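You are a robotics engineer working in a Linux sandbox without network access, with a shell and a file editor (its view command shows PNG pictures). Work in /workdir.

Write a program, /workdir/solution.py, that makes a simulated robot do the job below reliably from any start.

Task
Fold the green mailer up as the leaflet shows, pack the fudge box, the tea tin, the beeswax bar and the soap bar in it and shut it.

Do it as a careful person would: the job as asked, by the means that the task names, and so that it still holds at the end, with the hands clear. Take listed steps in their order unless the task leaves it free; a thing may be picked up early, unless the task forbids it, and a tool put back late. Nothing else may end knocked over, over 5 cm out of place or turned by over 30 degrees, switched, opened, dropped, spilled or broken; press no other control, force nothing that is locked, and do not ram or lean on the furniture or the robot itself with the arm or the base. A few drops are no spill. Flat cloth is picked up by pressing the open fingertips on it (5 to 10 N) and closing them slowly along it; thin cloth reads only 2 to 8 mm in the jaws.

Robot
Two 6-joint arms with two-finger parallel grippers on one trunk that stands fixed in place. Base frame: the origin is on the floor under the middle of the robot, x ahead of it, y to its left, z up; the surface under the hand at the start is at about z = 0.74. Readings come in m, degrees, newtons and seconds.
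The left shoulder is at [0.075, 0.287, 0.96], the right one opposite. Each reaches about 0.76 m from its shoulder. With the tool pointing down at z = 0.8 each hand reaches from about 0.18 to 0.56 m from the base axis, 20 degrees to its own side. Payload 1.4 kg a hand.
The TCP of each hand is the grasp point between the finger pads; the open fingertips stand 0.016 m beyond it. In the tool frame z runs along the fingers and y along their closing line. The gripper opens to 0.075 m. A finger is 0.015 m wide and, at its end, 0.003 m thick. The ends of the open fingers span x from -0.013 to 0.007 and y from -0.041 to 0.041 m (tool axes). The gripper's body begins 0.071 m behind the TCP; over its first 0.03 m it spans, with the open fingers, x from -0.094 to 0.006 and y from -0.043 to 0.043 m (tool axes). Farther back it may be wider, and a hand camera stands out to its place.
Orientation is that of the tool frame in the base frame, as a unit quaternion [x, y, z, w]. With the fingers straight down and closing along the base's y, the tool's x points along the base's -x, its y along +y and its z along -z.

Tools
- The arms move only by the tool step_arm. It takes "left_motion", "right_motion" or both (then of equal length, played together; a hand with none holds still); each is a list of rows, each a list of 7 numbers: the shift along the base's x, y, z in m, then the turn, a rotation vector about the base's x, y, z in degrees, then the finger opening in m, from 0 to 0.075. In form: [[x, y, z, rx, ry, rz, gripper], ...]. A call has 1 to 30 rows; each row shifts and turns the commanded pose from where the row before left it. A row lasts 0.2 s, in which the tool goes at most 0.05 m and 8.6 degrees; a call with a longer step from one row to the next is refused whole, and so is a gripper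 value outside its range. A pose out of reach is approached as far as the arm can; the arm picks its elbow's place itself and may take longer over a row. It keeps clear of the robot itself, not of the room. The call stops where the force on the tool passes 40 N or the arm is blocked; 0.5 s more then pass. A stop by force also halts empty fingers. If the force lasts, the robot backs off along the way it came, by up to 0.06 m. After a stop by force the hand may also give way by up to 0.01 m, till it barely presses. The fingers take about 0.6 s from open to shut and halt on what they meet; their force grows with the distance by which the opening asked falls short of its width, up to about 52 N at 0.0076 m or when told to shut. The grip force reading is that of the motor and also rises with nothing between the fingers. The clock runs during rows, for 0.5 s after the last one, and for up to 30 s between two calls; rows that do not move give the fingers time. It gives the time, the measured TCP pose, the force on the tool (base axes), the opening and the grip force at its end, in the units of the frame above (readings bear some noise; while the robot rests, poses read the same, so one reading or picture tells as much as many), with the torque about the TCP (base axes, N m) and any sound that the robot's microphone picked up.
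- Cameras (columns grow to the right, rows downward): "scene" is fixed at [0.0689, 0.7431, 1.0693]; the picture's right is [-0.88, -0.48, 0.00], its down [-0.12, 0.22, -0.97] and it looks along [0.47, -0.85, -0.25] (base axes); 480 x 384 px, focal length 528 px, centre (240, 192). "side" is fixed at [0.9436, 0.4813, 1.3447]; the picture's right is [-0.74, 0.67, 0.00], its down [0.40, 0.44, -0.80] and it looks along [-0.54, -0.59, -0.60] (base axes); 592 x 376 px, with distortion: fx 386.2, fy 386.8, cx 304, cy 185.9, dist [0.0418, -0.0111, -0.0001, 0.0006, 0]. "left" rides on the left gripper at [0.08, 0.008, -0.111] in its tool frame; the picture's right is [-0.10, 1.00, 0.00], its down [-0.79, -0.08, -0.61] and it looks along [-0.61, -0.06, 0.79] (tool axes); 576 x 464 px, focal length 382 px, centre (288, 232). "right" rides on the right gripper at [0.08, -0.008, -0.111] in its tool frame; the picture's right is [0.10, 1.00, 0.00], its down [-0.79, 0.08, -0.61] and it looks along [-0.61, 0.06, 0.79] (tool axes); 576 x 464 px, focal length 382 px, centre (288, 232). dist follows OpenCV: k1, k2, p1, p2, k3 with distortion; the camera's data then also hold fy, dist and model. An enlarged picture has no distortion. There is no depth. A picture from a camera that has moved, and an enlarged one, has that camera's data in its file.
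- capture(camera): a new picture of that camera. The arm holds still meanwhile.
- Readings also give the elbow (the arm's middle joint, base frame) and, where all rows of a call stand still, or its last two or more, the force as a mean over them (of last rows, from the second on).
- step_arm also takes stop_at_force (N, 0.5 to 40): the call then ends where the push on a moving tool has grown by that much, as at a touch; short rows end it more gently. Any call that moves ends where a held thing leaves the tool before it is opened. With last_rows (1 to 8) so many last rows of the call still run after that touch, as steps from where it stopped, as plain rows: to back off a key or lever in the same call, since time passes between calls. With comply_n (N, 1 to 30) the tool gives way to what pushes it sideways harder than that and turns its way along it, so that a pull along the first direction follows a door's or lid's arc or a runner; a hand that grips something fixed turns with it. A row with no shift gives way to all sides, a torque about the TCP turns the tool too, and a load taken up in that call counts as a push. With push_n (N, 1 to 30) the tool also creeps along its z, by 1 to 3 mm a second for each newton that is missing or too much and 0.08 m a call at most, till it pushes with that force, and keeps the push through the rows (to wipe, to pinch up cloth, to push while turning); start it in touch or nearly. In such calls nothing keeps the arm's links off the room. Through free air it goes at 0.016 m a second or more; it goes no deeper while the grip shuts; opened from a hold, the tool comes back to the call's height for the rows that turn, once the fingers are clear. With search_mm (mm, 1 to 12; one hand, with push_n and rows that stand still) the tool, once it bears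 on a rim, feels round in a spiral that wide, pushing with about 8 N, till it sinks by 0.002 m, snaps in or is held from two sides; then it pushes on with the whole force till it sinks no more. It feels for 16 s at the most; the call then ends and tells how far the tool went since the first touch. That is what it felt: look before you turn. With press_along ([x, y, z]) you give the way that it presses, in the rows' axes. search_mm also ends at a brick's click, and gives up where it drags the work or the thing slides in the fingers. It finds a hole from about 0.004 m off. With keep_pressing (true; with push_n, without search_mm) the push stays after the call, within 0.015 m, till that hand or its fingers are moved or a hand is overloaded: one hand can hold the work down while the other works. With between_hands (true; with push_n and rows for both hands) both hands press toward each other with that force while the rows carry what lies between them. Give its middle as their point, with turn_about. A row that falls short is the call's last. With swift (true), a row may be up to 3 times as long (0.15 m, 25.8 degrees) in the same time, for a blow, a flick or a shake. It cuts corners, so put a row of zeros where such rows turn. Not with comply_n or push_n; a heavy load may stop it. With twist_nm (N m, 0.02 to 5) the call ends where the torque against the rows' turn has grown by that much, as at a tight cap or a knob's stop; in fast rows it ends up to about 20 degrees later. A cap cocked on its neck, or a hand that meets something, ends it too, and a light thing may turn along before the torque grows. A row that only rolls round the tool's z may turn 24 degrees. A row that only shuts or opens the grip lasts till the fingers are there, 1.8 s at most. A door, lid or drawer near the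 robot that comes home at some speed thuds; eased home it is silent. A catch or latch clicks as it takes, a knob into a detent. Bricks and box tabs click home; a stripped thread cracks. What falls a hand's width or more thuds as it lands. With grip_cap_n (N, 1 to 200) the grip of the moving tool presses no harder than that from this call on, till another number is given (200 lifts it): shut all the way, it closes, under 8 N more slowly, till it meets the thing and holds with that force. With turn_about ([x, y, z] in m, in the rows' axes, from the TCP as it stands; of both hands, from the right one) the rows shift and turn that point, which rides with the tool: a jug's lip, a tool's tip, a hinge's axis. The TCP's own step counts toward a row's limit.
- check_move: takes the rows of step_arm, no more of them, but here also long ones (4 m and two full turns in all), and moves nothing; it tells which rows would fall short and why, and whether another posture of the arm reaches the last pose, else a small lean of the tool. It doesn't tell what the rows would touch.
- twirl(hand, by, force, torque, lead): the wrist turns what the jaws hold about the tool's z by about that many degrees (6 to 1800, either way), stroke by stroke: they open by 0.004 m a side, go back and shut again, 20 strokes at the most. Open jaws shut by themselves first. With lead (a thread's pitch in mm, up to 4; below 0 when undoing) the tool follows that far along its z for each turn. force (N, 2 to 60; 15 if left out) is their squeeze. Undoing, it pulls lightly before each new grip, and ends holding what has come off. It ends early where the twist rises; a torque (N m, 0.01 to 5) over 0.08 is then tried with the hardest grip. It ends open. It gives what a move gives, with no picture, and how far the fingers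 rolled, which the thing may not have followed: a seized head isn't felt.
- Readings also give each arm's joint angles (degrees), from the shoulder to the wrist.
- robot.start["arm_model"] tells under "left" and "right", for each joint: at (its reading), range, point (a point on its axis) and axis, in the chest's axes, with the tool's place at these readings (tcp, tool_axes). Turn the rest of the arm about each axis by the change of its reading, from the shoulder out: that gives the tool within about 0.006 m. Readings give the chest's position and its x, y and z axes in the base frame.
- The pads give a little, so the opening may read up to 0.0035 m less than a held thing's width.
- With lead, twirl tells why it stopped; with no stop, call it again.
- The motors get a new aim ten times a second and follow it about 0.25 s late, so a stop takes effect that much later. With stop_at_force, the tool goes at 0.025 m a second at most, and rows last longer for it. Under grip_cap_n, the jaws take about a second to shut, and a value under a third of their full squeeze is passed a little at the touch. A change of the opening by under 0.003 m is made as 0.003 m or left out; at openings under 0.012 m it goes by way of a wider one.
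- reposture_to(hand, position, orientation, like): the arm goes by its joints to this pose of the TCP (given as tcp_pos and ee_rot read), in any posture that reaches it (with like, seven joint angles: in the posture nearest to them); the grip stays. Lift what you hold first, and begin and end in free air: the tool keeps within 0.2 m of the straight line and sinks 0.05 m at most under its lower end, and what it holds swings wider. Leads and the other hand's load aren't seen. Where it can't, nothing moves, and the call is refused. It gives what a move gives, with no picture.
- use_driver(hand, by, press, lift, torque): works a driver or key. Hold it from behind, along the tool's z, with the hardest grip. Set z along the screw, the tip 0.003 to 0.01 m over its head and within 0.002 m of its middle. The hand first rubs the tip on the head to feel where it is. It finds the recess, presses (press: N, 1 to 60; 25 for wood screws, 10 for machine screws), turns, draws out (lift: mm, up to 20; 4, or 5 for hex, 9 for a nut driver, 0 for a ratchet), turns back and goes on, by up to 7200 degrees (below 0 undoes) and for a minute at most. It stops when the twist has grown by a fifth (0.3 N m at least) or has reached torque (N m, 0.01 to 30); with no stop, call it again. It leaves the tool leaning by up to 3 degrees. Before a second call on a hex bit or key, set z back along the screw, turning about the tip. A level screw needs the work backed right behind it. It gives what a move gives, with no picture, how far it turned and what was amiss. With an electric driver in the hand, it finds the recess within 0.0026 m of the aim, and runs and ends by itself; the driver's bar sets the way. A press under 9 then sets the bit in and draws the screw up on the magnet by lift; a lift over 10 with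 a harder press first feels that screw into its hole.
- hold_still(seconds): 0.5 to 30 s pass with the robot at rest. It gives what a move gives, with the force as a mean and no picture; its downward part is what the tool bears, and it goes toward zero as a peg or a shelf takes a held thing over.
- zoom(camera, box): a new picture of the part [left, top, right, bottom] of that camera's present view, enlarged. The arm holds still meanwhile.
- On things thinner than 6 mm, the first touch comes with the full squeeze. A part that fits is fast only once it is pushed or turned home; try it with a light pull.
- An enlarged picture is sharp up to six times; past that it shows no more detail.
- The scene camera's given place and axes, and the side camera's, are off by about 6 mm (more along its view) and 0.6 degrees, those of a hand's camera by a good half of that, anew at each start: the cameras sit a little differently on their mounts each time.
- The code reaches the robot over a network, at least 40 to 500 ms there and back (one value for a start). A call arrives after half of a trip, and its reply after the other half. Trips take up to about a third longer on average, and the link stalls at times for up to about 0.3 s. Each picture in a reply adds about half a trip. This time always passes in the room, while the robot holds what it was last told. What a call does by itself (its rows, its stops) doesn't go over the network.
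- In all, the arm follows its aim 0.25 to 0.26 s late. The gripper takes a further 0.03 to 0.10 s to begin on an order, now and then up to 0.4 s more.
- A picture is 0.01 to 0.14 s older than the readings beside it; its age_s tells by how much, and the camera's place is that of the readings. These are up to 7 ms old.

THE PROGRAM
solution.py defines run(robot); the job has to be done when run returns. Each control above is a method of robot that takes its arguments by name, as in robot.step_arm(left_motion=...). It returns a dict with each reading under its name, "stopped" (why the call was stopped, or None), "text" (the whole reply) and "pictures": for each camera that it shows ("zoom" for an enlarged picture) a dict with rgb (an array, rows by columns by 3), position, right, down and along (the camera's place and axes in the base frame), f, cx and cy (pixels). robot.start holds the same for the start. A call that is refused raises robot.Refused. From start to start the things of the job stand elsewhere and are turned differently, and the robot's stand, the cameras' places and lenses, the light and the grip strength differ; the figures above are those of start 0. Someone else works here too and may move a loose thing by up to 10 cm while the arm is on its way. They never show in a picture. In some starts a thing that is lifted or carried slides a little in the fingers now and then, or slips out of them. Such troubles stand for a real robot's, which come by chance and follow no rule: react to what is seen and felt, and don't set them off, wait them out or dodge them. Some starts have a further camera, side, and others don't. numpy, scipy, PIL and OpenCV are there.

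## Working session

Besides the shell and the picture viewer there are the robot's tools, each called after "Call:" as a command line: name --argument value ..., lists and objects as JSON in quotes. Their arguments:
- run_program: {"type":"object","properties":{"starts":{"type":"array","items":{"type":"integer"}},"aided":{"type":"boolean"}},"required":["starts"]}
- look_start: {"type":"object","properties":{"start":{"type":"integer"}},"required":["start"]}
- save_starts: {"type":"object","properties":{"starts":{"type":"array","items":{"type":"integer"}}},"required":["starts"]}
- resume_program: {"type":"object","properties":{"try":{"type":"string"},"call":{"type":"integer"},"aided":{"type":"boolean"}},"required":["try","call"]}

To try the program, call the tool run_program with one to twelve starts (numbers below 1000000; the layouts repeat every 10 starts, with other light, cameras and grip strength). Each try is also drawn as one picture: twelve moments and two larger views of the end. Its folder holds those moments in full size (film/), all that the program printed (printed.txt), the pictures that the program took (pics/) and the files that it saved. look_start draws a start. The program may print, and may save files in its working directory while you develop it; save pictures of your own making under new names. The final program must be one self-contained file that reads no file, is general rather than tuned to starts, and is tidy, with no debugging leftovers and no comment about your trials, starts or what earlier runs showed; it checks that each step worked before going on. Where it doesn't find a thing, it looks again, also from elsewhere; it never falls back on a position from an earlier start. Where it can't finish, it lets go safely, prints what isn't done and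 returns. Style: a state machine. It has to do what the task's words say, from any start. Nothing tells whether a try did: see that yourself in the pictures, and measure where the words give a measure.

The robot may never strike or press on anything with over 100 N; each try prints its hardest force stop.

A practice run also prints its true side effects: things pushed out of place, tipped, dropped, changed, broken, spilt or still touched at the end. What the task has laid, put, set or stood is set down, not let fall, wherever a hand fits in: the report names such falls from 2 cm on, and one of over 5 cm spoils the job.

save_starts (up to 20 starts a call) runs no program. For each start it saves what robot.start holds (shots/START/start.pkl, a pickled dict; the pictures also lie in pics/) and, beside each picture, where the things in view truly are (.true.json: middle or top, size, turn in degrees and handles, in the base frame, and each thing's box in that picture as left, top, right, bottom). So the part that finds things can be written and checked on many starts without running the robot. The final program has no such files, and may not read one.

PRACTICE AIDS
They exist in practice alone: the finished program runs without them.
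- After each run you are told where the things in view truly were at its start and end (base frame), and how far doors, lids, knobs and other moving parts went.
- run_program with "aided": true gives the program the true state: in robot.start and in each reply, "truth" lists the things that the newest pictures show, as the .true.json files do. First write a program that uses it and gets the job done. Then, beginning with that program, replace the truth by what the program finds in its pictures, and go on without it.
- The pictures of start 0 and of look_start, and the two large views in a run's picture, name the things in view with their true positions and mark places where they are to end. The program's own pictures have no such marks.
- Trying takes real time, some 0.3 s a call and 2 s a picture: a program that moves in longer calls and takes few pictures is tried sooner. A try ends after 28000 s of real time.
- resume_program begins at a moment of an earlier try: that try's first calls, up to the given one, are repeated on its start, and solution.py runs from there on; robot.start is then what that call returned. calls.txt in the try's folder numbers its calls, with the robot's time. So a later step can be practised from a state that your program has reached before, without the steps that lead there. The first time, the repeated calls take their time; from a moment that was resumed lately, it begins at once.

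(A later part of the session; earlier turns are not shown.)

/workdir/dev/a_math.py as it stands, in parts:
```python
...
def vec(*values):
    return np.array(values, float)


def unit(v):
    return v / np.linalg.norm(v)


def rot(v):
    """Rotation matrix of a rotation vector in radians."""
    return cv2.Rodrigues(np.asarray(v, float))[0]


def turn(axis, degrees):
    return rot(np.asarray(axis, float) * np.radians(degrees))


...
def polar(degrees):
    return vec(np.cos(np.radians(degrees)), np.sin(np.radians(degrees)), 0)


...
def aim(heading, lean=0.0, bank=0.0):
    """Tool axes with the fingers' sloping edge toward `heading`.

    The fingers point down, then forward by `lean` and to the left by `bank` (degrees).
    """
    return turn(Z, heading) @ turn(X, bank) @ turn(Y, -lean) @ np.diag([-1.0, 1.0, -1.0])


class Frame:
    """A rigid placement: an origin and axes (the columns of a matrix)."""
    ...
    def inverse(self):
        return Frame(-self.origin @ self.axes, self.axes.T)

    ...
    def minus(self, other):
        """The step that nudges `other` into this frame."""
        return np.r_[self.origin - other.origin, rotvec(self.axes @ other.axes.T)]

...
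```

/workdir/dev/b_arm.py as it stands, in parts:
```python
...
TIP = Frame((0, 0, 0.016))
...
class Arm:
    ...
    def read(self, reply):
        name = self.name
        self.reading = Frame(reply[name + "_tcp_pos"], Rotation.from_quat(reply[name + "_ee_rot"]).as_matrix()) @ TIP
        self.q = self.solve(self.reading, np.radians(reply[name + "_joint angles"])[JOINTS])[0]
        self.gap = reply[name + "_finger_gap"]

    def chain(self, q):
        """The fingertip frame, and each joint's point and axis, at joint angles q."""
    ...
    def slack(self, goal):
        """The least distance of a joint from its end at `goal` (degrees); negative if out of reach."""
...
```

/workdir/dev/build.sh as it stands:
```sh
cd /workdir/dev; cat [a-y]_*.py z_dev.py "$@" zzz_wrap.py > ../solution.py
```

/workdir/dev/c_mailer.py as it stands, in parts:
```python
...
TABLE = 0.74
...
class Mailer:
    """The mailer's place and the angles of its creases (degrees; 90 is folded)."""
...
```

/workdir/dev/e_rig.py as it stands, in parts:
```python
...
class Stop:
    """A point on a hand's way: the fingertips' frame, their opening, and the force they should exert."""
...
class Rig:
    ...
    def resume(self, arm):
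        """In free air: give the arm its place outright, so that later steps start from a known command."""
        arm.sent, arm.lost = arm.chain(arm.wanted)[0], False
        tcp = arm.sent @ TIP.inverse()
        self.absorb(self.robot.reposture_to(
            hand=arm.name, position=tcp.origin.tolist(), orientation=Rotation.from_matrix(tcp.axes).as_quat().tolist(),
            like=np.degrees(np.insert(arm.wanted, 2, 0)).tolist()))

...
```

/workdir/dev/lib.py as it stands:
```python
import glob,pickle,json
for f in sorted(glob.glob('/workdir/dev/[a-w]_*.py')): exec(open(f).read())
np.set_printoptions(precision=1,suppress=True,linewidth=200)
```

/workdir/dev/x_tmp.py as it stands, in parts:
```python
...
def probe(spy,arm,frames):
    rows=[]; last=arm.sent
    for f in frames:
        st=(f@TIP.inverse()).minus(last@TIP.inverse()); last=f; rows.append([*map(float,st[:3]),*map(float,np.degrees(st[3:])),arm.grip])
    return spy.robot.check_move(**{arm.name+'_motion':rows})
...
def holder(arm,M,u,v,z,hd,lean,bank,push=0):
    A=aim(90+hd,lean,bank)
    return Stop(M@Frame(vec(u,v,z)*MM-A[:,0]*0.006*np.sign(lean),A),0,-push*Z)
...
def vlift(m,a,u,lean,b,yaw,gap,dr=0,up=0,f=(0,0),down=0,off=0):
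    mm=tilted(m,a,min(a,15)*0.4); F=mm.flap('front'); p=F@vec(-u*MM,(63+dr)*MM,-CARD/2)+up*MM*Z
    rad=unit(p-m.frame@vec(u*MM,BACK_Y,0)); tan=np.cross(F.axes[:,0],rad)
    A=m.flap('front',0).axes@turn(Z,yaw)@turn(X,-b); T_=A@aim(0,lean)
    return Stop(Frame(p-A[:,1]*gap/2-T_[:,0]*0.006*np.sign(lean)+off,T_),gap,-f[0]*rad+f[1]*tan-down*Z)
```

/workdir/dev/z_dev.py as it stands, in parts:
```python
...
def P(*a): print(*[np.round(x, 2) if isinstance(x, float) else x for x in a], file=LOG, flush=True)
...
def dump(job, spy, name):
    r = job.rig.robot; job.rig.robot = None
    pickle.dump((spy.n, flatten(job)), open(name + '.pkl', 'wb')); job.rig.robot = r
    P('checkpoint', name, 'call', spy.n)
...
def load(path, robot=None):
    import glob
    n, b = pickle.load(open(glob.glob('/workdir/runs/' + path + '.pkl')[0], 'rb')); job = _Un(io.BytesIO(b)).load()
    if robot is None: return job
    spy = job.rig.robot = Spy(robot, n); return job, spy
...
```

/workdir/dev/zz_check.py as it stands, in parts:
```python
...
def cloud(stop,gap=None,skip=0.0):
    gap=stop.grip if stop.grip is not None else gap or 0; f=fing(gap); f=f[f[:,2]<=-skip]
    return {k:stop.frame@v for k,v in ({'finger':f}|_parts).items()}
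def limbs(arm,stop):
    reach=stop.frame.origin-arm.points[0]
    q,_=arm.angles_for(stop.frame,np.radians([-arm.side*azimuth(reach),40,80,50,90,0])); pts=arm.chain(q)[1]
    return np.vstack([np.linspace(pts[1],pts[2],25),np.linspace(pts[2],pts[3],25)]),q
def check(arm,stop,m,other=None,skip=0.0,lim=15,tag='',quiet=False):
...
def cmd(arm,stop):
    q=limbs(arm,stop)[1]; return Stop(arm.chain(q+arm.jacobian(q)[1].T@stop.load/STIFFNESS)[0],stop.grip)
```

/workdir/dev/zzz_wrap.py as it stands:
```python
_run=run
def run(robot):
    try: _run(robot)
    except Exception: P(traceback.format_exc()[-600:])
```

```bash
/workdir/log; cd /workdir/runs/031*; python3 /workdir/mont.py /tmp/m.png 3 s_[a-e]_scene.png s_e_side.png; cat /workdir/mont.py
```

```text
/workdir/runs/031_start0
[116]  r at [  34.9 -112.7    7.5] miss [-0.2 -0.7  3.2] r0 g50.0 F [-1.2 -0.  -8.7] P [ 0.   0.5 -4.9] [383, -28, 742] -91.0  
[117]  r at [  35.7 -105.1    7.3] miss [ 0.6 -4.2 -0.2] r1 g50.4 F [-1.5  7.  -5.2] P [ 0.   3.7 -4. ] [383, -28, 742] -91.0  
off [-0.3 -0.7  3. ]
[118]  r at [  37.6 -107.     6.4] miss [ 1.9 -1.8 -0.9] r1 g50.4 F [ 3.2  4.1 -1.5] P [-0.1  7.5 -4.1] [383, -28, 742] -91.0  
[119] 6 r at [  38.3 -106.2   32. ] miss [ 2.4 -1.2  1.6] r0 g50.6 F [-1.2  7.4  2.3] P [-0.2  7.7  0.1] [384, -28, 749] -91.0 7 back=7 front=2
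   [120] right hand out of reach, approached as far as the arm can: row 6 (row 6: the arm would meet the other arm; short by 0.006 m and 0.0 degrees)
_run(robot)
         ~~~~^^^^^^^
  File "solution.py", line 1015, in run
    go({R:[lf(a,f=(7,2.5*min(1,a/6))) for a in part]},.06,tag=part[-1])
    ~~^^^^^^^^^^^^^^^^^^^^^^^^^^^^^^^^^^^^^^^^^^^^^^^^^^^^^^^^^^^^^^^^^
  File "solution.py", line 899, in go
    rig.move(ways,v,**k); m=tm(spy,job)
    ~~~~~~~~^^^^^^^^^^^^
  File "solution.py", line 631, in move
    self.send(rows, **options)
    ~~~~~~~~~^^^^^^^^^^^^^^^^^
  File "solution.py", line 601, in send
    raise Trouble(f"the arm stopped short: {reply['stopped'] or 'out of reach'}")
<run_path>.Trouble: the arm stopped short: out of reach

import sys
from PIL import Image
# mont.py out cols files...
out=sys.argv[1]; cols=int(sys.argv[2]); ims=[Image.open(f).convert('RGB') for f in sys.argv[3:]]
w=max(i.width for i in ims); h=max(i.height for i in ims)
W=Image.new('RGB',(w*cols,h*((len(ims)+cols-1)//cols)))
for k,i in enumerate(ims): W.paste(i,((k%cols)*w,(k//cols)*h))
W.save(out)
Traceback (most recent call last):
  File "/workdir/mont.py", line 4, in <module>
    out=sys.argv[1]; cols=int(sys.argv[2]); ims=[Image.open(f).convert('RGB') for f in sys.argv[3:]]
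                                                 ~~~~~~~~~~^^^
    fp = builtins.open(filename, "rb")
FileNotFoundError: [Errno 2] No such file or directory: 's_[a-e]_scene.png'
```

```bash
cd /workdir/dev; cat > e7.py <<'EOF'
import re
def run(robot):
    job,spy,rig,L,R,go=resume('020*/cal',robot); rng=np.random.default_rng(1); out=[]
    def rows(arm,frames,g):
        rr=[]; last=arm.sent
        for f in frames:
            st=(f@TIP.inverse()).minus(last@TIP.inverse()); last=f; rr.append([*map(float,st[:3]),*map(float,np.degrees(st[3:])),g])
        return rr
    t0=time.time()
    for k in range(900):
        U=rng.uniform
        while True:
            fl=Frame((U(.3,.5),U(-.03,.12),U(.75,.85)),aim(U(-110,60),U(-20,45),U(-35,35)))
            A=aim(U(-60,110),U(-20,45),U(-35,35)); near=fl.origin+vec(U(-.08,.08),U(-.04,.04),U(-.02,.06))
            d=polar(U(-135,-45))*.26; far=near+d
            if min(L.slack(fl),R.slack(Frame(near,A)),R.slack(Frame(far,A)))>4 and far[0]>.24: break
        gl,gr=float(rng.choice([0,0,.05])),float(rng.choice([0,.05,.075]))
        side=Frame((far[0],-.42,far[2]+.03),A)
        r=robot.check_move(left_motion=rows(L,[fl,fl,fl],gl),right_motion=rows(R,[side,Frame(far,A),Frame(near,A)],gr))
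        if k<6: P(r['text'])
        out.append((fl.origin,fl.axes,far,near,A,gl,gr,r['text']))
        if time.time()-t0>420: break
    pickle.dump(out,open('probe.pkl','wb')); P(len(out))
EOF
sh build.sh e7.py
```

```text
(no output)
```

Call:
resume_program --try "020_start0" --call 107 --aided true

```text
start 0: the program ran to its end; ended at 569 s after 900 calls; force stops 0; side effects: none; picture: runs/032_start0/film.png
truly, at the start (base frame, m): green mailer middle [0.453, 0.0, 0.741], turned -147.0 degrees; fudge box middle [0.4, 0.282, 0.749], turned -10.0 degrees; green mailer inside top [0.455, -0.003, 0.743], turned -147.0 degrees; tea tin middle [0.587, 0.245, 0.749], turned 179.0 degrees; beeswax bar middle [0.386, -0.454, 0.748], turned -100.0 degrees; soap bar middle [0.293, -0.324, 0.749], turned 179.0 degrees; green mailer right back ear middle [0.393, -0.154, 0.741], turned to 0.0 degrees (shut 90.0, open 0.0); green mailer right lid wing middle [0.459, -0.23, 0.741], turned to 0.0 degrees (shut 90.0, open 0.0); green mailer right inner wall middle [0.278, -0.114, 0.741], turned to 0.0 degrees (shut 90.0, open 0.0); green mailer right wall top middle [0.306, -0.095, 0.741], turned to 0.0 degrees (shut 90.0, open 0.0); green mailer right front ear middle [0.287, 0.007, 0.741], turned to -0.0 degrees (shut 90.0, open 0.0); green mailer right outer wall middle [0.335, -0.076, 0.741], turned to 0.0 degrees (shut 90.0, open 0.0); green mailer front wall middle [0.399, 0.082, 0.741], turned to 0.0 degrees (shut 90.0, open 0.0); green mailer back wall middle [0.506, -0.082, 0.741], turned to -0.0 degrees (shut 90.0, open 0.0); green mailer lid middle [0.559, -0.162, 0.741], turned to 0.0 degrees (shut 90.0, open 0.0); green mailer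 tuck flap middle [0.61, -0.24, 0.741], turned to -0.0 degrees (shut 90.0, open 0.0)
truly, at the end (base frame, m): green mailer middle [0.383, -0.028, 0.742], turned -91.0 degrees; fudge box middle [0.4, 0.282, 0.749], turned -10.0 degrees; green mailer inside top [0.387, -0.028, 0.743], turned -91.0 degrees; tea tin middle [0.587, 0.245, 0.749], turned 179.0 degrees; beeswax bar middle [0.386, -0.454, 0.748], turned -100.0 degrees; soap bar middle [0.289, -0.339, 0.749], turned 159.0 degrees; green mailer right inner wall middle [0.379, -0.237, 0.742], turned to 0.0 degrees (shut 90.0, open 0.0); green mailer right wall top middle [0.38, -0.203, 0.742], turned to 0.0 degrees (shut 90.0, open 0.0); green mailer left inner wall middle [0.387, 0.181, 0.742], turned to 0.0 degrees (shut 90.0, open 0.0); green mailer right front ear middle [0.284, -0.161, 0.742], turned to 0.0 degrees (shut 90.0, open 0.0); green mailer right outer wall middle [0.381, -0.168, 0.742], turned to 0.0 degrees (shut 90.0, open 0.0); green mailer left wall top middle [0.386, 0.147, 0.742], turned to -0.0 degrees (shut 90.0, open 0.0); green mailer left front ear middle [0.289, 0.108, 0.742], turned to 0.1 degrees (shut 90.0, open 0.0); green mailer left outer wall middle [0.385, 0.112, 0.742], turned to 0.0 degrees (shut 90.0, open 0.0); green mailer right back ear middle [0.477, -0.164, 0.742], turned to 1.4 degrees (shut 90.0, open 0.0); green mailer left back ear middle [0.482, 0.105, 0.742], turned to 0.0 degrees (shut 90.0, open 0.0)
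truly, parts that move: green mailer right back ear turns from 90 (shut) to 0 (open) degrees: 0 at the start, 0 to 1.4 on the way, 1.4 at the end; green mailer right lid wing turns from 90 (shut) to 0 (open) degrees: 0 at the start, 0 to 0 on the way, 0 at the end; green mailer right inner wall turns from 90 (shut) to 0 (open) degrees: 0 at the start, 0 to 0 on the way, 0 at the end; green mailer right wall top turns from 90 (shut) to 0 (open) degrees: 0 at the start, 0 to 0 on the way, 0 at the end; green mailer right front ear turns from 90 (shut) to 0 (open) degrees: -0 at the start, -0 to -0 on the way, 0 at the end; green mailer right outer wall turns from 90 (shut) to 0 (open) degrees: 0 at the start, 0 to 0 on the way, 0 at the end; green mailer front wall turns from 90 (shut) to 0 (open) degrees: 0 at the start, 0 to 0 on the way, 0 at the end; green mailer back wall turns from 90 (shut) to 0 (open) degrees: -0 at the start, -0 to -0 on the way, -0 at the end
```

```bash
/workdir/log
```

```text
/workdir/runs/032_start0
every row is in reach
right hand would fall short: row 3 (row 3: the arm would meet the other arm; short by 0.125 m and 0.0 degrees; another posture of the arm reaches the last pose)
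right hand would fall short: row 3 (row 3: the arm would meet the other arm; short by 0.106 m and 0.0 degrees; another posture of the arm reaches the last pose)
right hand would fall short: row 3 (row 3: the arm would meet the other arm; short by 0.009 m and 0.0 degrees; another posture of the arm reaches the last pose)
right hand would fall short: row 2, 3 (row 2: the arm would meet the robot's body; short by 0.209 m and 0.0 degrees; another posture of the arm reaches the last pose)
right hand would fall short: row 3 (row 3: the arm would meet the other arm; short by 0.119 m and 0.0 degrees; another posture of the arm reaches the last pose)
900
```

```bash
cd /workdir/dev; cat > /tmp/p1.py <<'EOF'
exec(open('/workdir/dev/zz_check.py').read())
import re,collections
D=pickle.load(open('/workdir/runs/032_start0/probe.pkl','rb'))
S=[]; kinds=collections.Counter()
for o,a,far,near,A,gl,gr,t in D:
    m=re.fullmatch(r"right hand would fall short: row 3 \(row 3: the arm would meet the other arm; short by ([\d.]+) m and 0.0 degrees.*\)",t)
    if m and '\n' not in t:
        s=float(m[1]); S.append((Frame(o,a),Frame(near+unit(far-near)*s,A),gl,gr,s,unit(far-near)))
    kinds[re.sub(r'[\d.]+ (m|deg)','',t)[:130]]+=1
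for k,v in kinds.most_common(8): print(v,k)
print(len(S)); print(np.sort([s[4] for s in S])[::20]*1000)
def parts(arm,f,g):
    st=Stop(f,g); c=cloud(st); lm,q=limbs(arm,st); return c,lm,q
res=collections.defaultdict(list); keep=[]
for fl,fr,gl,gr,s,d in S:
    cl,ll,ql=parts(L,fl,gl); cr,lr,qr=parts(R,fr,gr); keep.append((fl.origin,fl.axes,fr.origin,fr.axes,gl,gr,ql,qr,d))
    cl['fore']=ll[25:]; cr['fore']=lr[25:]
    tl={k:cKDTree(v) for k,v in cl.items()}
    best=min((tl[a].query(cr[b])[0].min()-.035*(a=='fore')-.035*(b=='fore'),tuple(sorted((a,b)))) for a in cl for b in cr)
    res[best[1]].append(best[0]*1000)
for k,v in sorted(res.items(),key=lambda x:-len(x[1])): print(k,len(v),np.percentile(v,[0,10,50,90,100]))
pickle.dump(keep,open('/tmp/bound.pkl','wb'))
EOF
python3 /tmp/p1.py
```

```text
542 right hand would fall short: row 3 (row 3: the arm would meet the other arm; short by  and rees; another posture of the arm reache
155 every row is in reach
38 right hand would fall short: row 1, 2, 3 (row 1: joint 6 at its end (1 is at the shoulder); short by  and rees; another posture of
31 right hand would fall short: row 2, 3 (row 2: the arm would meet the robot's body; short by  and rees; another posture of the arm 
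21 right hand would fall short: row 1, 3 (row 1: joint 6 at its end (1 is at the shoulder); short by  and rees; another posture of th
14 left hand would fall short: row 1, 2, 3 (row 1: the arm would meet the robot's body; short by  and rees; no clear posture reaches 
14 right hand would fall short: row 1, 3 (row 1: joint 4 at its end (1 is at the shoulder); short by  and rees; another posture of th
13 right hand would fall short: row 1, 2, 3 (row 1: joint 4 at its end (1 is at the shoulder); short by  and rees; another posture of
548
[  4.  11.  19.  31.  41.  48.  55.  65.  72.  78.  83.  92.  97. 102. 108. 117. 123. 132. 139. 147. 154. 163. 176. 187. 199. 213. 230. 249.]
('finger', 'rail') 176 [ 0.1  0.4  0.8 17.5 65.3]
('rail', 'rail') 131 [ 0.1  0.4  1.1 26.3 56.4]
('finger', 'finger') 49 [0.1 0.2 0.5 0.8 1.3]
('rail', 'wrist') 33 [ 0.4  1.1 16.4 44.1 72.7]
('cam', 'rail') 28 [ 0.2  0.3  0.8  3.  34.3]
('cam', 'wrist') 25 [ 0.5  0.6  8.3 30.2 47.3]
('cam', 'finger') 21 [ 0.1  0.3  0.9  7.8 16.1]
('wrist', 'wrist') 20 [ 1.9  5.1 17.4 46.6 53.2]
('cam', 'motor') 13 [0.  0.2 0.5 1.3 1.7]
('cam', 'cam') 11 [ 0.6  0.7  1.5  8.4 21.8]
('cam', 'stalk') 10 [0.9 1.  1.2 2.  2.5]
('finger', 'wrist') 9 [ 1.3  1.9 38.6 55.7 61.2]
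('motor', 'rail') 6 [0.4 0.4 0.6 5.3 8.8]
('finger', 'motor') 5 [0.4 0.4 0.6 0.6 0.6]
('fore', 'wrist') 5 [-13.5 -12.4  -8.2  10.7  18.1]
('rail', 'stalk') 3 [0.4 0.4 0.7 0.8 0.8]
('finger', 'stalk') 2 [0.7 0.7 0.7 0.8 0.8]
('fore', 'fore') 1 [-5.8 -5.8 -5.8 -5.8 -5.8]
```

```bash
cd /workdir/dev; cat > /tmp/p2.py <<'EOF'
exec(open('/workdir/dev/zz_check.py').read())
K=pickle.load(open('/tmp/bound.pkl','rb'))
for arm in (L,):
    q=K[0][6]; tip,pts,lines=arm.chain(q); print((tip.inverse()@pts)*1000, lines@tip.axes)
def seg(a,b,n=40): return np.linspace(a,b,n)
rows=[]
for lo,la,ro,ra,gl,gr,ql,qr,d in K:
    sk=[]
    for arm,q in ((L,ql),(R,qr)):
        tip,pts,_=arm.chain(q); tcp=tip@vec(0,0,-.016)
        sk.append({'fore':seg(pts[2],pts[3]),'w':seg(pts[3],pts[4]),'h':seg(pts[4],tcp),'ax':seg(pts[4],tip@vec(-.044,0,-.016)),'tcp':tcp[None],'wc':pts[4][None]})
    rows.append({(a,b):np.linalg.norm(sk[0][a][:,None]-sk[1][b][None],axis=2).min()*1000 for a in sk[0] for b in sk[1]})
for k in rows[0]: print(k,np.percentile([r[k] for r in rows],[0,2,10,25,50,75,90,100]))
EOF
python3 /tmp/p2.py
```

```text
[[  -4.3  364.7  -99. ]
 [   0.   343.9 -139.3]
 [  23.   216.4 -369.3]
 [ -30.9   -2.  -255.1]
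 [ -49.8  -39.1 -182.4]
 [ -43.9    0.  -147. ]] [[-0.2  0.   1. ]
 [-1.   0.1 -0.2]
 [-1.   0.1 -0.2]
 [-1.   0.1 -0.2]
 [-0.1 -1.   0. ]
 [ 0.  -0.  -1. ]]
('fore', 'fore') [ 62.8 113.2 136.1 152.3 166.  180.5 197.9 277.9]
('fore', 'w') [ 61.8  99.4 109.5 119.1 142.7 159.5 177.3 273.5]
('fore', 'h') [ 83.7 100.8 110.1 121.2 147.5 168.1 184.3 271.3]
('fore', 'ax') [ 83.7 100.6 109.7 120.8 147.6 168.8 186.5 281.2]
('fore', 'tcp') [175.6 201.  216.7 232.4 254.2 278.  302.6 383.7]
('fore', 'wc') [ 83.7 100.8 110.1 121.5 148.3 169.3 188.3 282.2]
('w', 'fore') [ 72.4 107.4 116.3 132.2 153.5 170.8 192.  237.9]
('w', 'w') [ 81.3  86.7  90.4  95.5 104.5 118.4 144.4 223.1]
('w', 'h') [ 61.9  77.4  86.7  92.6 101.6 111.7 127.8 195.9]
('w', 'ax') [ 65.4  76.4  84.8  91.3  99.4 110.7 131.5 220.4]
('w', 'tcp') [110.  131.4 148.2 163.7 185.4 208.  232.7 314.5]
('w', 'wc') [ 81.3  86.7  90.5  95.8 106.  123.3 147.8 235.4]
('h', 'fore') [ 93.  108.8 118.2 136.  161.9 188.8 211.3 257.3]
('h', 'w') [ 75.1  85.   90.2  94.6 105.4 127.9 150.8 234.9]
('h', 'h') [ 13.1  27.3  55.4  77.   91.7 104.3 118.1 193.3]
('h', 'ax') [  5.4  21.   49.   74.3  91.  103.2 119.4 220.4]
('h', 'tcp') [ 21.2  33.5  56.8  80.  111.3 146.8 173.  244.9]
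('h', 'wc') [ 75.1  85.   90.3  94.9 106.9 129.  151.8 236.7]
('ax', 'fore') [ 93.  108.8 118.2 136.  161.7 188.8 211.8 262.5]
('ax', 'w') [ 76.   83.5  88.9  93.5 105.  128.  151.5 234.9]
('ax', 'h') [  1.   17.   45.5  70.1  90.1 103.1 118.2 193.3]
('ax', 'ax') [  2.8  13.8  42.7  64.7  88.8 101.7 117.4 220.4]
('ax', 'tcp') [  1.   27.   50.6  74.4 106.7 139.9 169.1 247.1]
('ax', 'wc') [ 76.   83.5  89.   93.6 106.1 128.9 151.9 236.7]
('tcp', 'fore') [204.1 227.9 249.  268.9 290.2 315.2 343.5 414.1]
('tcp', 'w') [128.6 161.  184.9 205.5 228.3 254.  285.2 388.5]
('tcp', 'h') [ 21.2  36.3  63.3  86.  120.4 161.  202.2 278.3]
('tcp', 'ax') [ 14.7  33.3  62.7  89.6 125.3 165.7 199.6 320.7]
('tcp', 'tcp') [ 21.2  36.8  64.5  86.5 120.9 165.5 207.8 278.3]
('tcp', 'wc') [128.6 161.  184.9 205.5 228.3 254.  285.2 388.5]
('wc', 'fore') [ 93.  108.8 118.2 136.  161.9 188.8 213.  264.6]
('wc', 'w') [ 83.4  87.1  90.6  96.  106.5 128.9 152.7 238. ]
('wc', 'h') [ 61.9  77.4  86.7  92.9 102.1 115.2 133.5 195.9]
('wc', 'ax') [ 65.4  76.4  85.4  91.4  99.4 113.7 133.  220.4]
('wc', 'tcp') [110.  131.4 148.2 163.7 185.4 208.  232.7 314.5]
('wc', 'wc') [ 83.4  87.1  90.9  96.2 107.8 130.6 153.7 238. ]
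```

```bash
cd /workdir/dev; cat > /tmp/p2.py <<'EOF'
exec(open('/workdir/dev/zz_check.py').read())
K=pickle.load(open('/tmp/bound.pkl','rb'))
def links(arm,q):
    axes, shift = np.eye(3), np.zeros(3); out=[]
    for j,(line,point,angle) in enumerate(zip(arm.axes,arm.points,q-arm.at)):
        p=axes@point+shift; axes=axes@rot(line*angle); shift=p-axes@point; out.append(Frame(shift,axes))
    return out
def skel(arm,q):
    tip,pts,lines=arm.chain(q); wc=tip@vec(-.0439,0,-.1824)
    return tip,pts,wc
def seg(a,b,n=40): return np.linspace(a,b,n)
rows=[]
for lo,la,ro,ra,gl,gr,ql,qr,d in K:
    sk=[]
    for arm,q in ((L,ql),(R,qr)):
        tip,pts,wc=skel(arm,q)
        sk.append({'up':seg(pts[1],pts[2]),'fore':seg(pts[2],pts[3]),'w':seg(pts[3],wc),'m':seg(wc,tip@vec(-.044,0,-.1)),'f':seg(tip@vec(-.044,0,-.1),tip.origin),'cam':(tip@vec(.09,0,-.13))[None]})
    r={(a,b):np.linalg.norm(sk[0][a][:,None]-sk[1][b][None],axis=2).min()*1000 for a in sk[0] for b in sk[1]}
    rows.append(r)
key=lambda r:min(v for k,v in r.items() if not (k[0] in('f','cam','m') and k[1] in ('f','cam','m')))
print(np.percentile([key(r) for r in rows],[0,2,10,25,50,75,80,85,90,95,100]))
o=np.argsort([-key(r) for r in rows])
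for i in o[:70:3]:
    print(round(key(rows[i])),[(k,round(v)) for k,v in sorted(rows[i].items(),key=lambda x:x[1])[:3]],K[i][0]*1000,K[i][2]*1000,np.degrees(K[i][7]).round())
EOF
python3 /tmp/p2.py
```

```text
[ 36.9  48.2  80.8 105.7 121.2 129.2 131.8 134.4 138.9 147.2 181.5]
181 [(('m', 'f'), 176), (('f', 'f'), 176), (('w', 'f'), 181)] [413.4  -3.1 762.8] [ 449.5 -212.5  814. ] [  4.  37.  93.  49.  58. -67.]
171 [(('w', 'f'), 171), (('m', 'f'), 171), (('w', 'm'), 172)] [398.1  75.6 780.3] [ 418.1 -166.   786.4] [  9.  33. 107.  27.  63. -15.]
167 [(('m', 'f'), 161), (('f', 'f'), 161), (('m', 'm'), 165)] [390.3 110.2 824.1] [437.7 -89.8 805.9] [ 17.  36.  99.  30.  49. -50.]
165 [(('m', 'f'), 153), (('f', 'f'), 153), (('w', 'f'), 165)] [357.6 111.6 799.2] [466.  -62.8 797.9] [ 18.  38. 103.   8.  57.  -0.]
163 [(('m', 'f'), 160), (('f', 'f'), 162), (('w', 'f'), 163)] [348.8   0.5 751.3] [ 363.7 -229.   806.4] [  2.  26. 112.  40.  70.  -3.]
155 [(('cam', 'cam'), 92), (('f', 'f'), 110), (('cam', 'f'), 125)] [436.3  20.7 765.2] [434.1 -80.4 824. ] [ 26.  18. 131. -15.  83.  14.]
153 [(('w', 'm'), 153), (('w', 'f'), 153), (('m', 'm'), 153)] [392.   51.9 781.8] [ 453.4 -161.2  841.6] [ 15.  22. 109.  30.  68. -72.]
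151 [(('f', 'f'), 111), (('f', 'm'), 130), (('m', 'm'), 134)] [353.9  25.8 831.8] [362.8 -78.5 868.5] [ 45.  27.  94.  51. 110.   7.]
149 [(('cam', 'cam'), 59), (('f', 'f'), 98), (('m', 'f'), 122)] [476.3  33.6 813. ] [541.8 -24.5 867.9] [26. 44. 70. 33. 81. 10.]
148 [(('m', 'f'), 143), (('f', 'f'), 145), (('w', 'f'), 148)] [487.1  31.6 771.6] [ 442.2 -140.5  830.2] [ 10.  27. 109.  21.  60.   2.]
146 [(('f', 'f'), 117), (('f', 'm'), 120), (('m', 'm'), 123)] [307.1  15.9 834.9] [357.5 -91.4 831.2] [ 35.  30.  97.  49.  82. -35.]
145 [(('w', 'm'), 145), (('m', 'm'), 145), (('w', 'w'), 145)] [426.4  52.2 827.1] [ 363.8 -167.1  826.6] [ 29.  16. 119.  30. 102.   9.]
143 [(('m', 'cam'), 125), (('f', 'cam'), 125), (('w', 'cam'), 143)] [363.1  71.7 768.6] [371.1 -91.5 772.5] [ 36.  31. 109.  33. 107.  72.]
142 [(('m', 'm'), 137), (('m', 'f'), 137), (('f', 'm'), 141)] [440.8  -4.1 773. ] [ 456.1 -204.   813.2] [ 21.  21. 120.  15.  93. -68.]
141 [(('m', 'm'), 138), (('m', 'f'), 138), (('w', 'm'), 141)] [311.6  87.4 827.6] [ 306.9 -104.6  858.1] [ 41.   3. 127.  28.  94.  -3.]
141 [(('f', 'f'), 78), (('m', 'f'), 103), (('f', 'm'), 104)] [362.6  33.9 785.4] [343.1 -39.4 769.6] [ 33.  27. 124.   5.  77.  36.]
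140 [(('m', 'f'), 113), (('f', 'f'), 113), (('m', 'm'), 113)] [312.3  52.2 772.6] [269.6 -48.4 827.4] [ 53.  30.  99.  54. 100.  24.]
139 [(('f', 'm'), 116), (('f', 'f'), 116), (('m', 'm'), 118)] [379.6  21.8 787.5] [468.9 -84.7 789.2] [ 32.  33. 109.   8.  91. -45.]
139 [(('m', 'f'), 114), (('f', 'f'), 114), (('m', 'm'), 127)] [324.2  70.3 776.4] [400.1 -41.4 759.5] [ 22.  41. 110.   5.  47. -18.]
138 [(('m', 'f'), 112), (('f', 'f'), 112), (('m', 'm'), 116)] [314.5  53.8 819.6] [249.5 -49.4 825.7] [ 35.  14. 128.  28.  71.  58.]
137 [(('f', 'f'), 102), (('cam', 'f'), 112), (('cam', 'm'), 116)] [498.8   9.4 796.9] [423.1 -50.4 830.9] [ 47.  36.  95.  31. 121.  -8.]
136 [(('m', 'w'), 136), (('m', 'm'), 136), (('w', 'w'), 136)] [338.7  48.8 828.2] [ 463.4 -128.4  827.9] [ 31.  22. 120.   5.  98. -60.]
136 [(('f', 'f'), 96), (('m', 'f'), 109), (('m', 'm'), 126)] [304.    9.5 796.8] [334.3 -73.4 855.3] [39. 27. 95. 57. 99. 53.]
136 [(('f', 'f'), 96), (('f', 'm'), 109), (('m', 'm'), 111)] [343.2  48.1 823.5] [327.4 -46.7 829.8] [44. 31. 95. 51. 99. 37.]
```

```bash
cd /workdir/dev; cat > /tmp/p3.py <<'EOF'
exec(open('/workdir/dev/zz_check.py').read())
M=Frame((.383,-.028,TABLE),turn(Z,-91)); m=Mailer(M)
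H=cmd(L,holder(L,M,-25,105,3,-90,35,0,25)); print(H.frame.origin*1000, L.chain(limbs(L,H)[1])[1]*1000,np.degrees(limbs(L,H)[1]))
for a in (6,18):
    st=cmd(R,vlift(m,a,35,0,10,0,.05,f=(7,2.5))); print(st.frame.origin*1000,R.chain(limbs(R,st)[1])[1]*1000,np.degrees(limbs(R,st)[1])); check(R,st,m,H)
EOF
python3 /tmp/p3.py
```

```text
[404.3  66.9 648. ] [[  59.9  299.9  919.2]
 [  77.4  290.1  960.1]
 [ 288.6  171.5 1065.2]
 [ 456.9   77.2  902.6]
 [ 487.1   60.2  826.2]
 [ 444.3   69.   796.1]] [ 29.3  66.6  77.3  39.8  67.9 -56.7]
[322.1 -47.9 784.7] [[  59.9 -300.1  919.2]
 [  71.3 -283.7  960.1]
 [ 141.9 -182.  1193.3]
 [ 251.8  -24.  1030.2]
 [ 283.4   21.5  967.1]
 [ 273.4   -8.9  924.9]] [ 55.2  28.  116.1  22.7 105.  -34.8]
           slack    59 body   79 table   97 other   63  []
[330.7 -50.1 825.3] [[  59.9 -300.1  919.2]
 [  71.7 -284.   960.1]
 [ 133.7 -199.3 1202.3]
 [ 261.2  -25.6 1071.1]
 [ 293.9   19.1 1008.1]
 [ 282.9  -10.8  965.8]] [ 53.7  23.4 111.7  31.7 104.4 -36.2]
           slack    56 body  101 table  138 other   53  []
```

View /workdir/runs/031_start0/film.png

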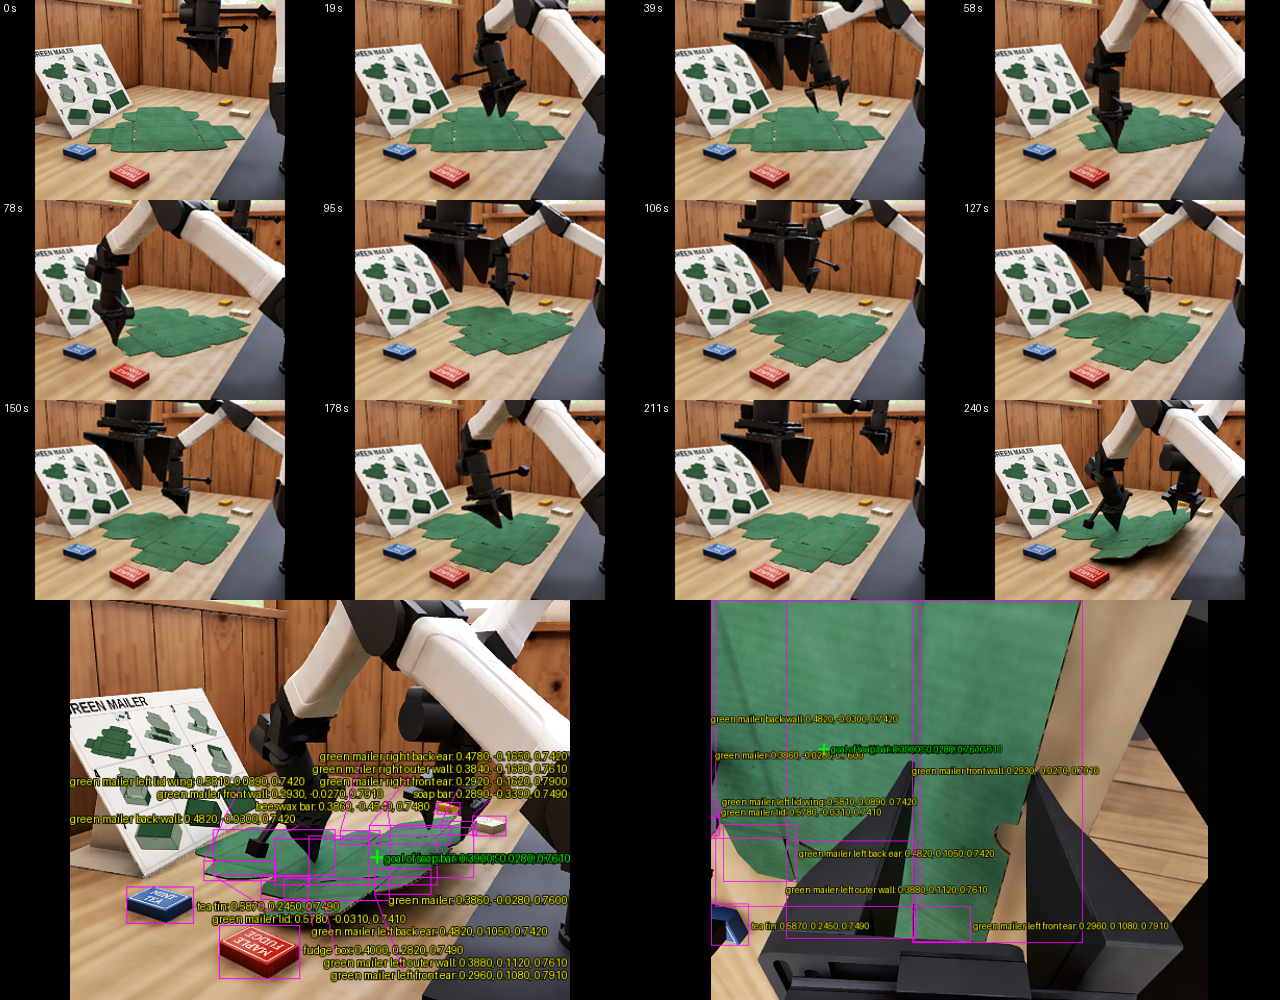

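```bash
cd /workdir/dev; cat > /tmp/p4.py <<'EOF'
exec(open('/workdir/dev/zz_check.py').read())
K=pickle.load(open('/tmp/bound.pkl','rb'))
np.set_printoptions(precision=0)
def lf(arm,q):
    tip,pts,lines=arm.chain(q); wc=tip@vec(-.0439,0,-.1824)
    # frames: forearm (origin J4 pt, z toward elbow, y = axis), link4 (origin wc, z toward J4, y = J4 axis), link5, hand
    y=lines[3]; z=unit(pts[2]-pts[3]); z=unit(z-y*(z@y)); F=Frame(pts[3],np.c_[np.cross(y,z),y,z])
    z=unit(np.cross(lines[3],lines[4])); z*=np.sign(z@(pts[3]-wc)); W=Frame(wc,np.c_[np.cross(y,z),y,z])
    z=-tip.axes[:,2]; x=lines[4]; V=Frame(wc,np.c_[x,np.cross(z,x),z])
    return [F,W,V,tip]
FR=[[lf(arm,k[i]) for k in K] for arm,i in ((L,6),(R,7))]
print(FR[0][0][0].inverse()@L.chain(K[0][6])[1]*1000, FR[0][0][1].inverse()@L.chain(K[0][6])[1][3:]*1000, FR[1][0][1].inverse()@R.chain(K[0][7])[1][3:]*1000)
O=np.array([[[f.origin for f in s] for s in a] for a in FR]); A=np.array([[[f.axes for f in s] for s in a] for a in FR])
def segdist(p1,q1,p2,q2):
    d1,d2,r=q1-p1,q2-p2,p1-p2; a=(d1*d1).sum(-1)+1e-12; e=(d2*d2).sum(-1)+1e-12; f=(d2*r).sum(-1); c=(d1*r).sum(-1); b=(d1*d2).sum(-1)
    s=np.clip((b*f-c*e)/(a*e-b*b+1e-15),0,1); t=np.clip((b*s+f)/e,0,1); s=np.clip((b*t-c)/a,0,1)
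    return np.linalg.norm(p1+d1*s[...,None]-p2-d2*t[...,None],axis=-1)
link=np.array([0,1,2,3,3])
x0=np.array([(0,0,0,0,0,.25,.05),(0,0,0,0,0,.07,.06),(0,0,0,0,0,-.03,.05),(-.044,0,-.13,-.044,0,-.09,.06),(.05,0,-.13,.09,0,-.13,.02)],float)
def dist(x,full=False):
    x=x.reshape(-1,7); P_=[O[s][:,link]+np.einsum('nkij,kj->nki',A[s][:,link],x[:,e:e+3]) for s in (0,1) for e in (0,3)]
    d=segdist(P_[0][:,:,None],P_[1][:,:,None],P_[2][:,None],P_[3][:,None])-x[:,6][:,None]-x[:,6]
    if HH: d[:,3:,3:]=9
    return d if full else d.min((1,2))
for HH in (0,1):
  best=None
  for t in range(5):
    x=x0.ravel()+np.random.default_rng(t).normal(0,.012*(t>0),x0.size)
    for sc in (.02,.006,.003): r=least_squares(lambda x:np.r_[dist(x),(x-x0.ravel())*.03],x,loss='cauchy',f_scale=sc,max_nfev=60); x=r.x
    if best is None or r.cost<best.cost: best=r
  x=best.x; print(HH,best.cost,np.percentile(dist(x),[0,2,10,25,50,75,90,98,100])*1000); print(x.reshape(-1,7)*1000)
  d=dist(x,True).reshape(len(K),-1); print(np.bincount(d.argmin(1),minlength=25).reshape(5,5))
EOF
python3 /tmp/p4.py
```

```text
[[-310.    0.  252.]
 [-264.   -0.  254.]
 [   0.   -0.  252.]
 [   0.    0.    0.]
 [ -47.    0.  -69.]
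 [ -97.   -6.  -50.]] [[  0.   0.  74.]
 [ 40.   0.  -0.]
 [ -0.  -6. -35.]] [[  0.   0.  74.]
 [ 40.   0.  -0.]
 [  0.   6. -35.]]
0 0.0023255137475916804 [-13. -10.  -6.  -3.   0.   3.   7.  13.  39.]
[[  -1.    0.  -16.  106.   -3.  211.   46.]
 [  75.   -0.    0.   13.   -3.   11.   31.]
 [ -53.  -55. -123.   22.  -17.   29.    2.]
 [-102.   61.  -84.   50.   -8. -152.    4.]
 [ -83.  -65.  -26.  142.   17.  -83.    2.]]
[[  7  66   0   0   0]
 [ 39 169  78  68   7]
 [  0   2  13  14   9]
 [  1   6  16  15   6]
 [  0   0   6   4  22]]
1 0.0017767683179713612 [-12.  -8.  -4.  -2.   0.   2.   5.  14.  60.]
[[  -2.   -1.  -19.  115.   -3.  225.   46.]
 [  73.   -1.   -6.   71.    0.   20.   30.]
 [   1.    2.   -8.   -3.   14.   31.   35.]
 [ -63.  -38.  -92.  -68.   40.  -77.   32.]
 [  23.   -1. -139.   96.   -0. -145.    5.]]
[[  9  91   0   0   4]
 [ 40 151  61  84  29]
 [  0  13   0  31   9]
 [  0   5  12   0   0]
 [  0   4   5   0   0]]
```

```bash
cd /workdir/dev; python3 - <<'EOF'
s=open('/tmp/p4.py').read()
s=s[:s.index('link=np.array')]+'''
link=np.array([0,0,1,1,2,3,3,3,3])
x0=np.array([(0,0,-.015,.03,0,.06,.042),(.04,0,.06,.02,0,.25,.04),(.07,0,0,.04,0,0,.032),(0,0,.074,.06,0,.04,.03),(0,0,-.005,0,0,.03,.035),
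  (-.075,-.035,-.09,-.075,.035,-.09,.022),(-.01,-.035,-.09,-.01,.035,-.09,.02),(-.044,0,-.15,-.044,0,-.11,.03),(.08,0,-.13,.09,0,-.13,.024)],float)
def dist(x,full=False):
    x=x.reshape(-1,7); P_=[O[s][:,link]+np.einsum('nkij,kj->nki',A[s][:,link],x[:,e:e+3]) for s in (0,1) for e in (0,3)]
    d=segdist(P_[0][:,:,None],P_[1][:,:,None],P_[2][:,None],P_[3][:,None])-x[:,6][:,None]-x[:,6]
    d[:,5:,5:]=9
    return d if full else d.min((1,2))
x=x0.ravel()
for sc in (.01,.004): r=least_squares(lambda x:np.r_[dist(x),(x-x0.ravel())*.15],x,loss='cauchy',f_scale=sc,max_nfev=40); x=r.x
print(r.cost,np.percentile(dist(x),[0,2,10,25,50,75,90,98,100])*1000); print(np.round(x.reshape(-1,7)*1000).astype(int).tolist())
d=dist(x,True).reshape(len(K),-1); c=np.bincount(d.argmin(1),minlength=81).reshape(9,9); print(c+c.T)
'''
open('/tmp/p5.py','w').write(s)
EOF
python3 /tmp/p5.py
```

```text
[[-310.    0.  252.]
 [-264.   -0.  254.]
 [   0.   -0.  252.]
 [   0.    0.    0.]
 [ -47.    0.  -69.]
 [ -97.   -6.  -50.]] [[  0.   0.  74.]
 [ 40.   0.  -0.]
 [ -0.  -6. -35.]] [[  0.   0.  74.]
 [ 40.   0.  -0.]
 [  0.   6. -35.]]
0.001822920640631329 [-11.  -7.  -4.  -2.   0.   2.   4.   8.  13.]
[[-1, -1, -18, 43, -3, 69, 46], [41, 14, 60, -53, 5, 251, 17], [73, -1, -6, 55, 0, 14, 30], [-2, 11, 66, 76, -4, 21, 25], [3, 3, -7, 3, 10, 24, 35], [-73, -47, -91, -77, 47, -79, 23], [-14, -26, -93, -8, 53, -77, 18], [-52, 5, -145, -45, -2, -110, 26], [25, -1, -140, 96, 0, -145, 5]]
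[[ 14   2  80  27   0   0   0   0   2]
 [  2   0   0   1   0   0   0   0   0]
 [ 80   0 220  55  53  70  17  19  27]
 [ 27   1  55   2  11   5   1   0   4]
 [  0   0  53  11   0  41   0   0  15]
 [  0   0  70   5  41   0   0   0   0]
 [  0   0  17   1   0   0   0   0   0]
 [  0   0  19   0   0   0   0   0   0]
 [  2   0  27   4  15   0   0   0   0]]
```

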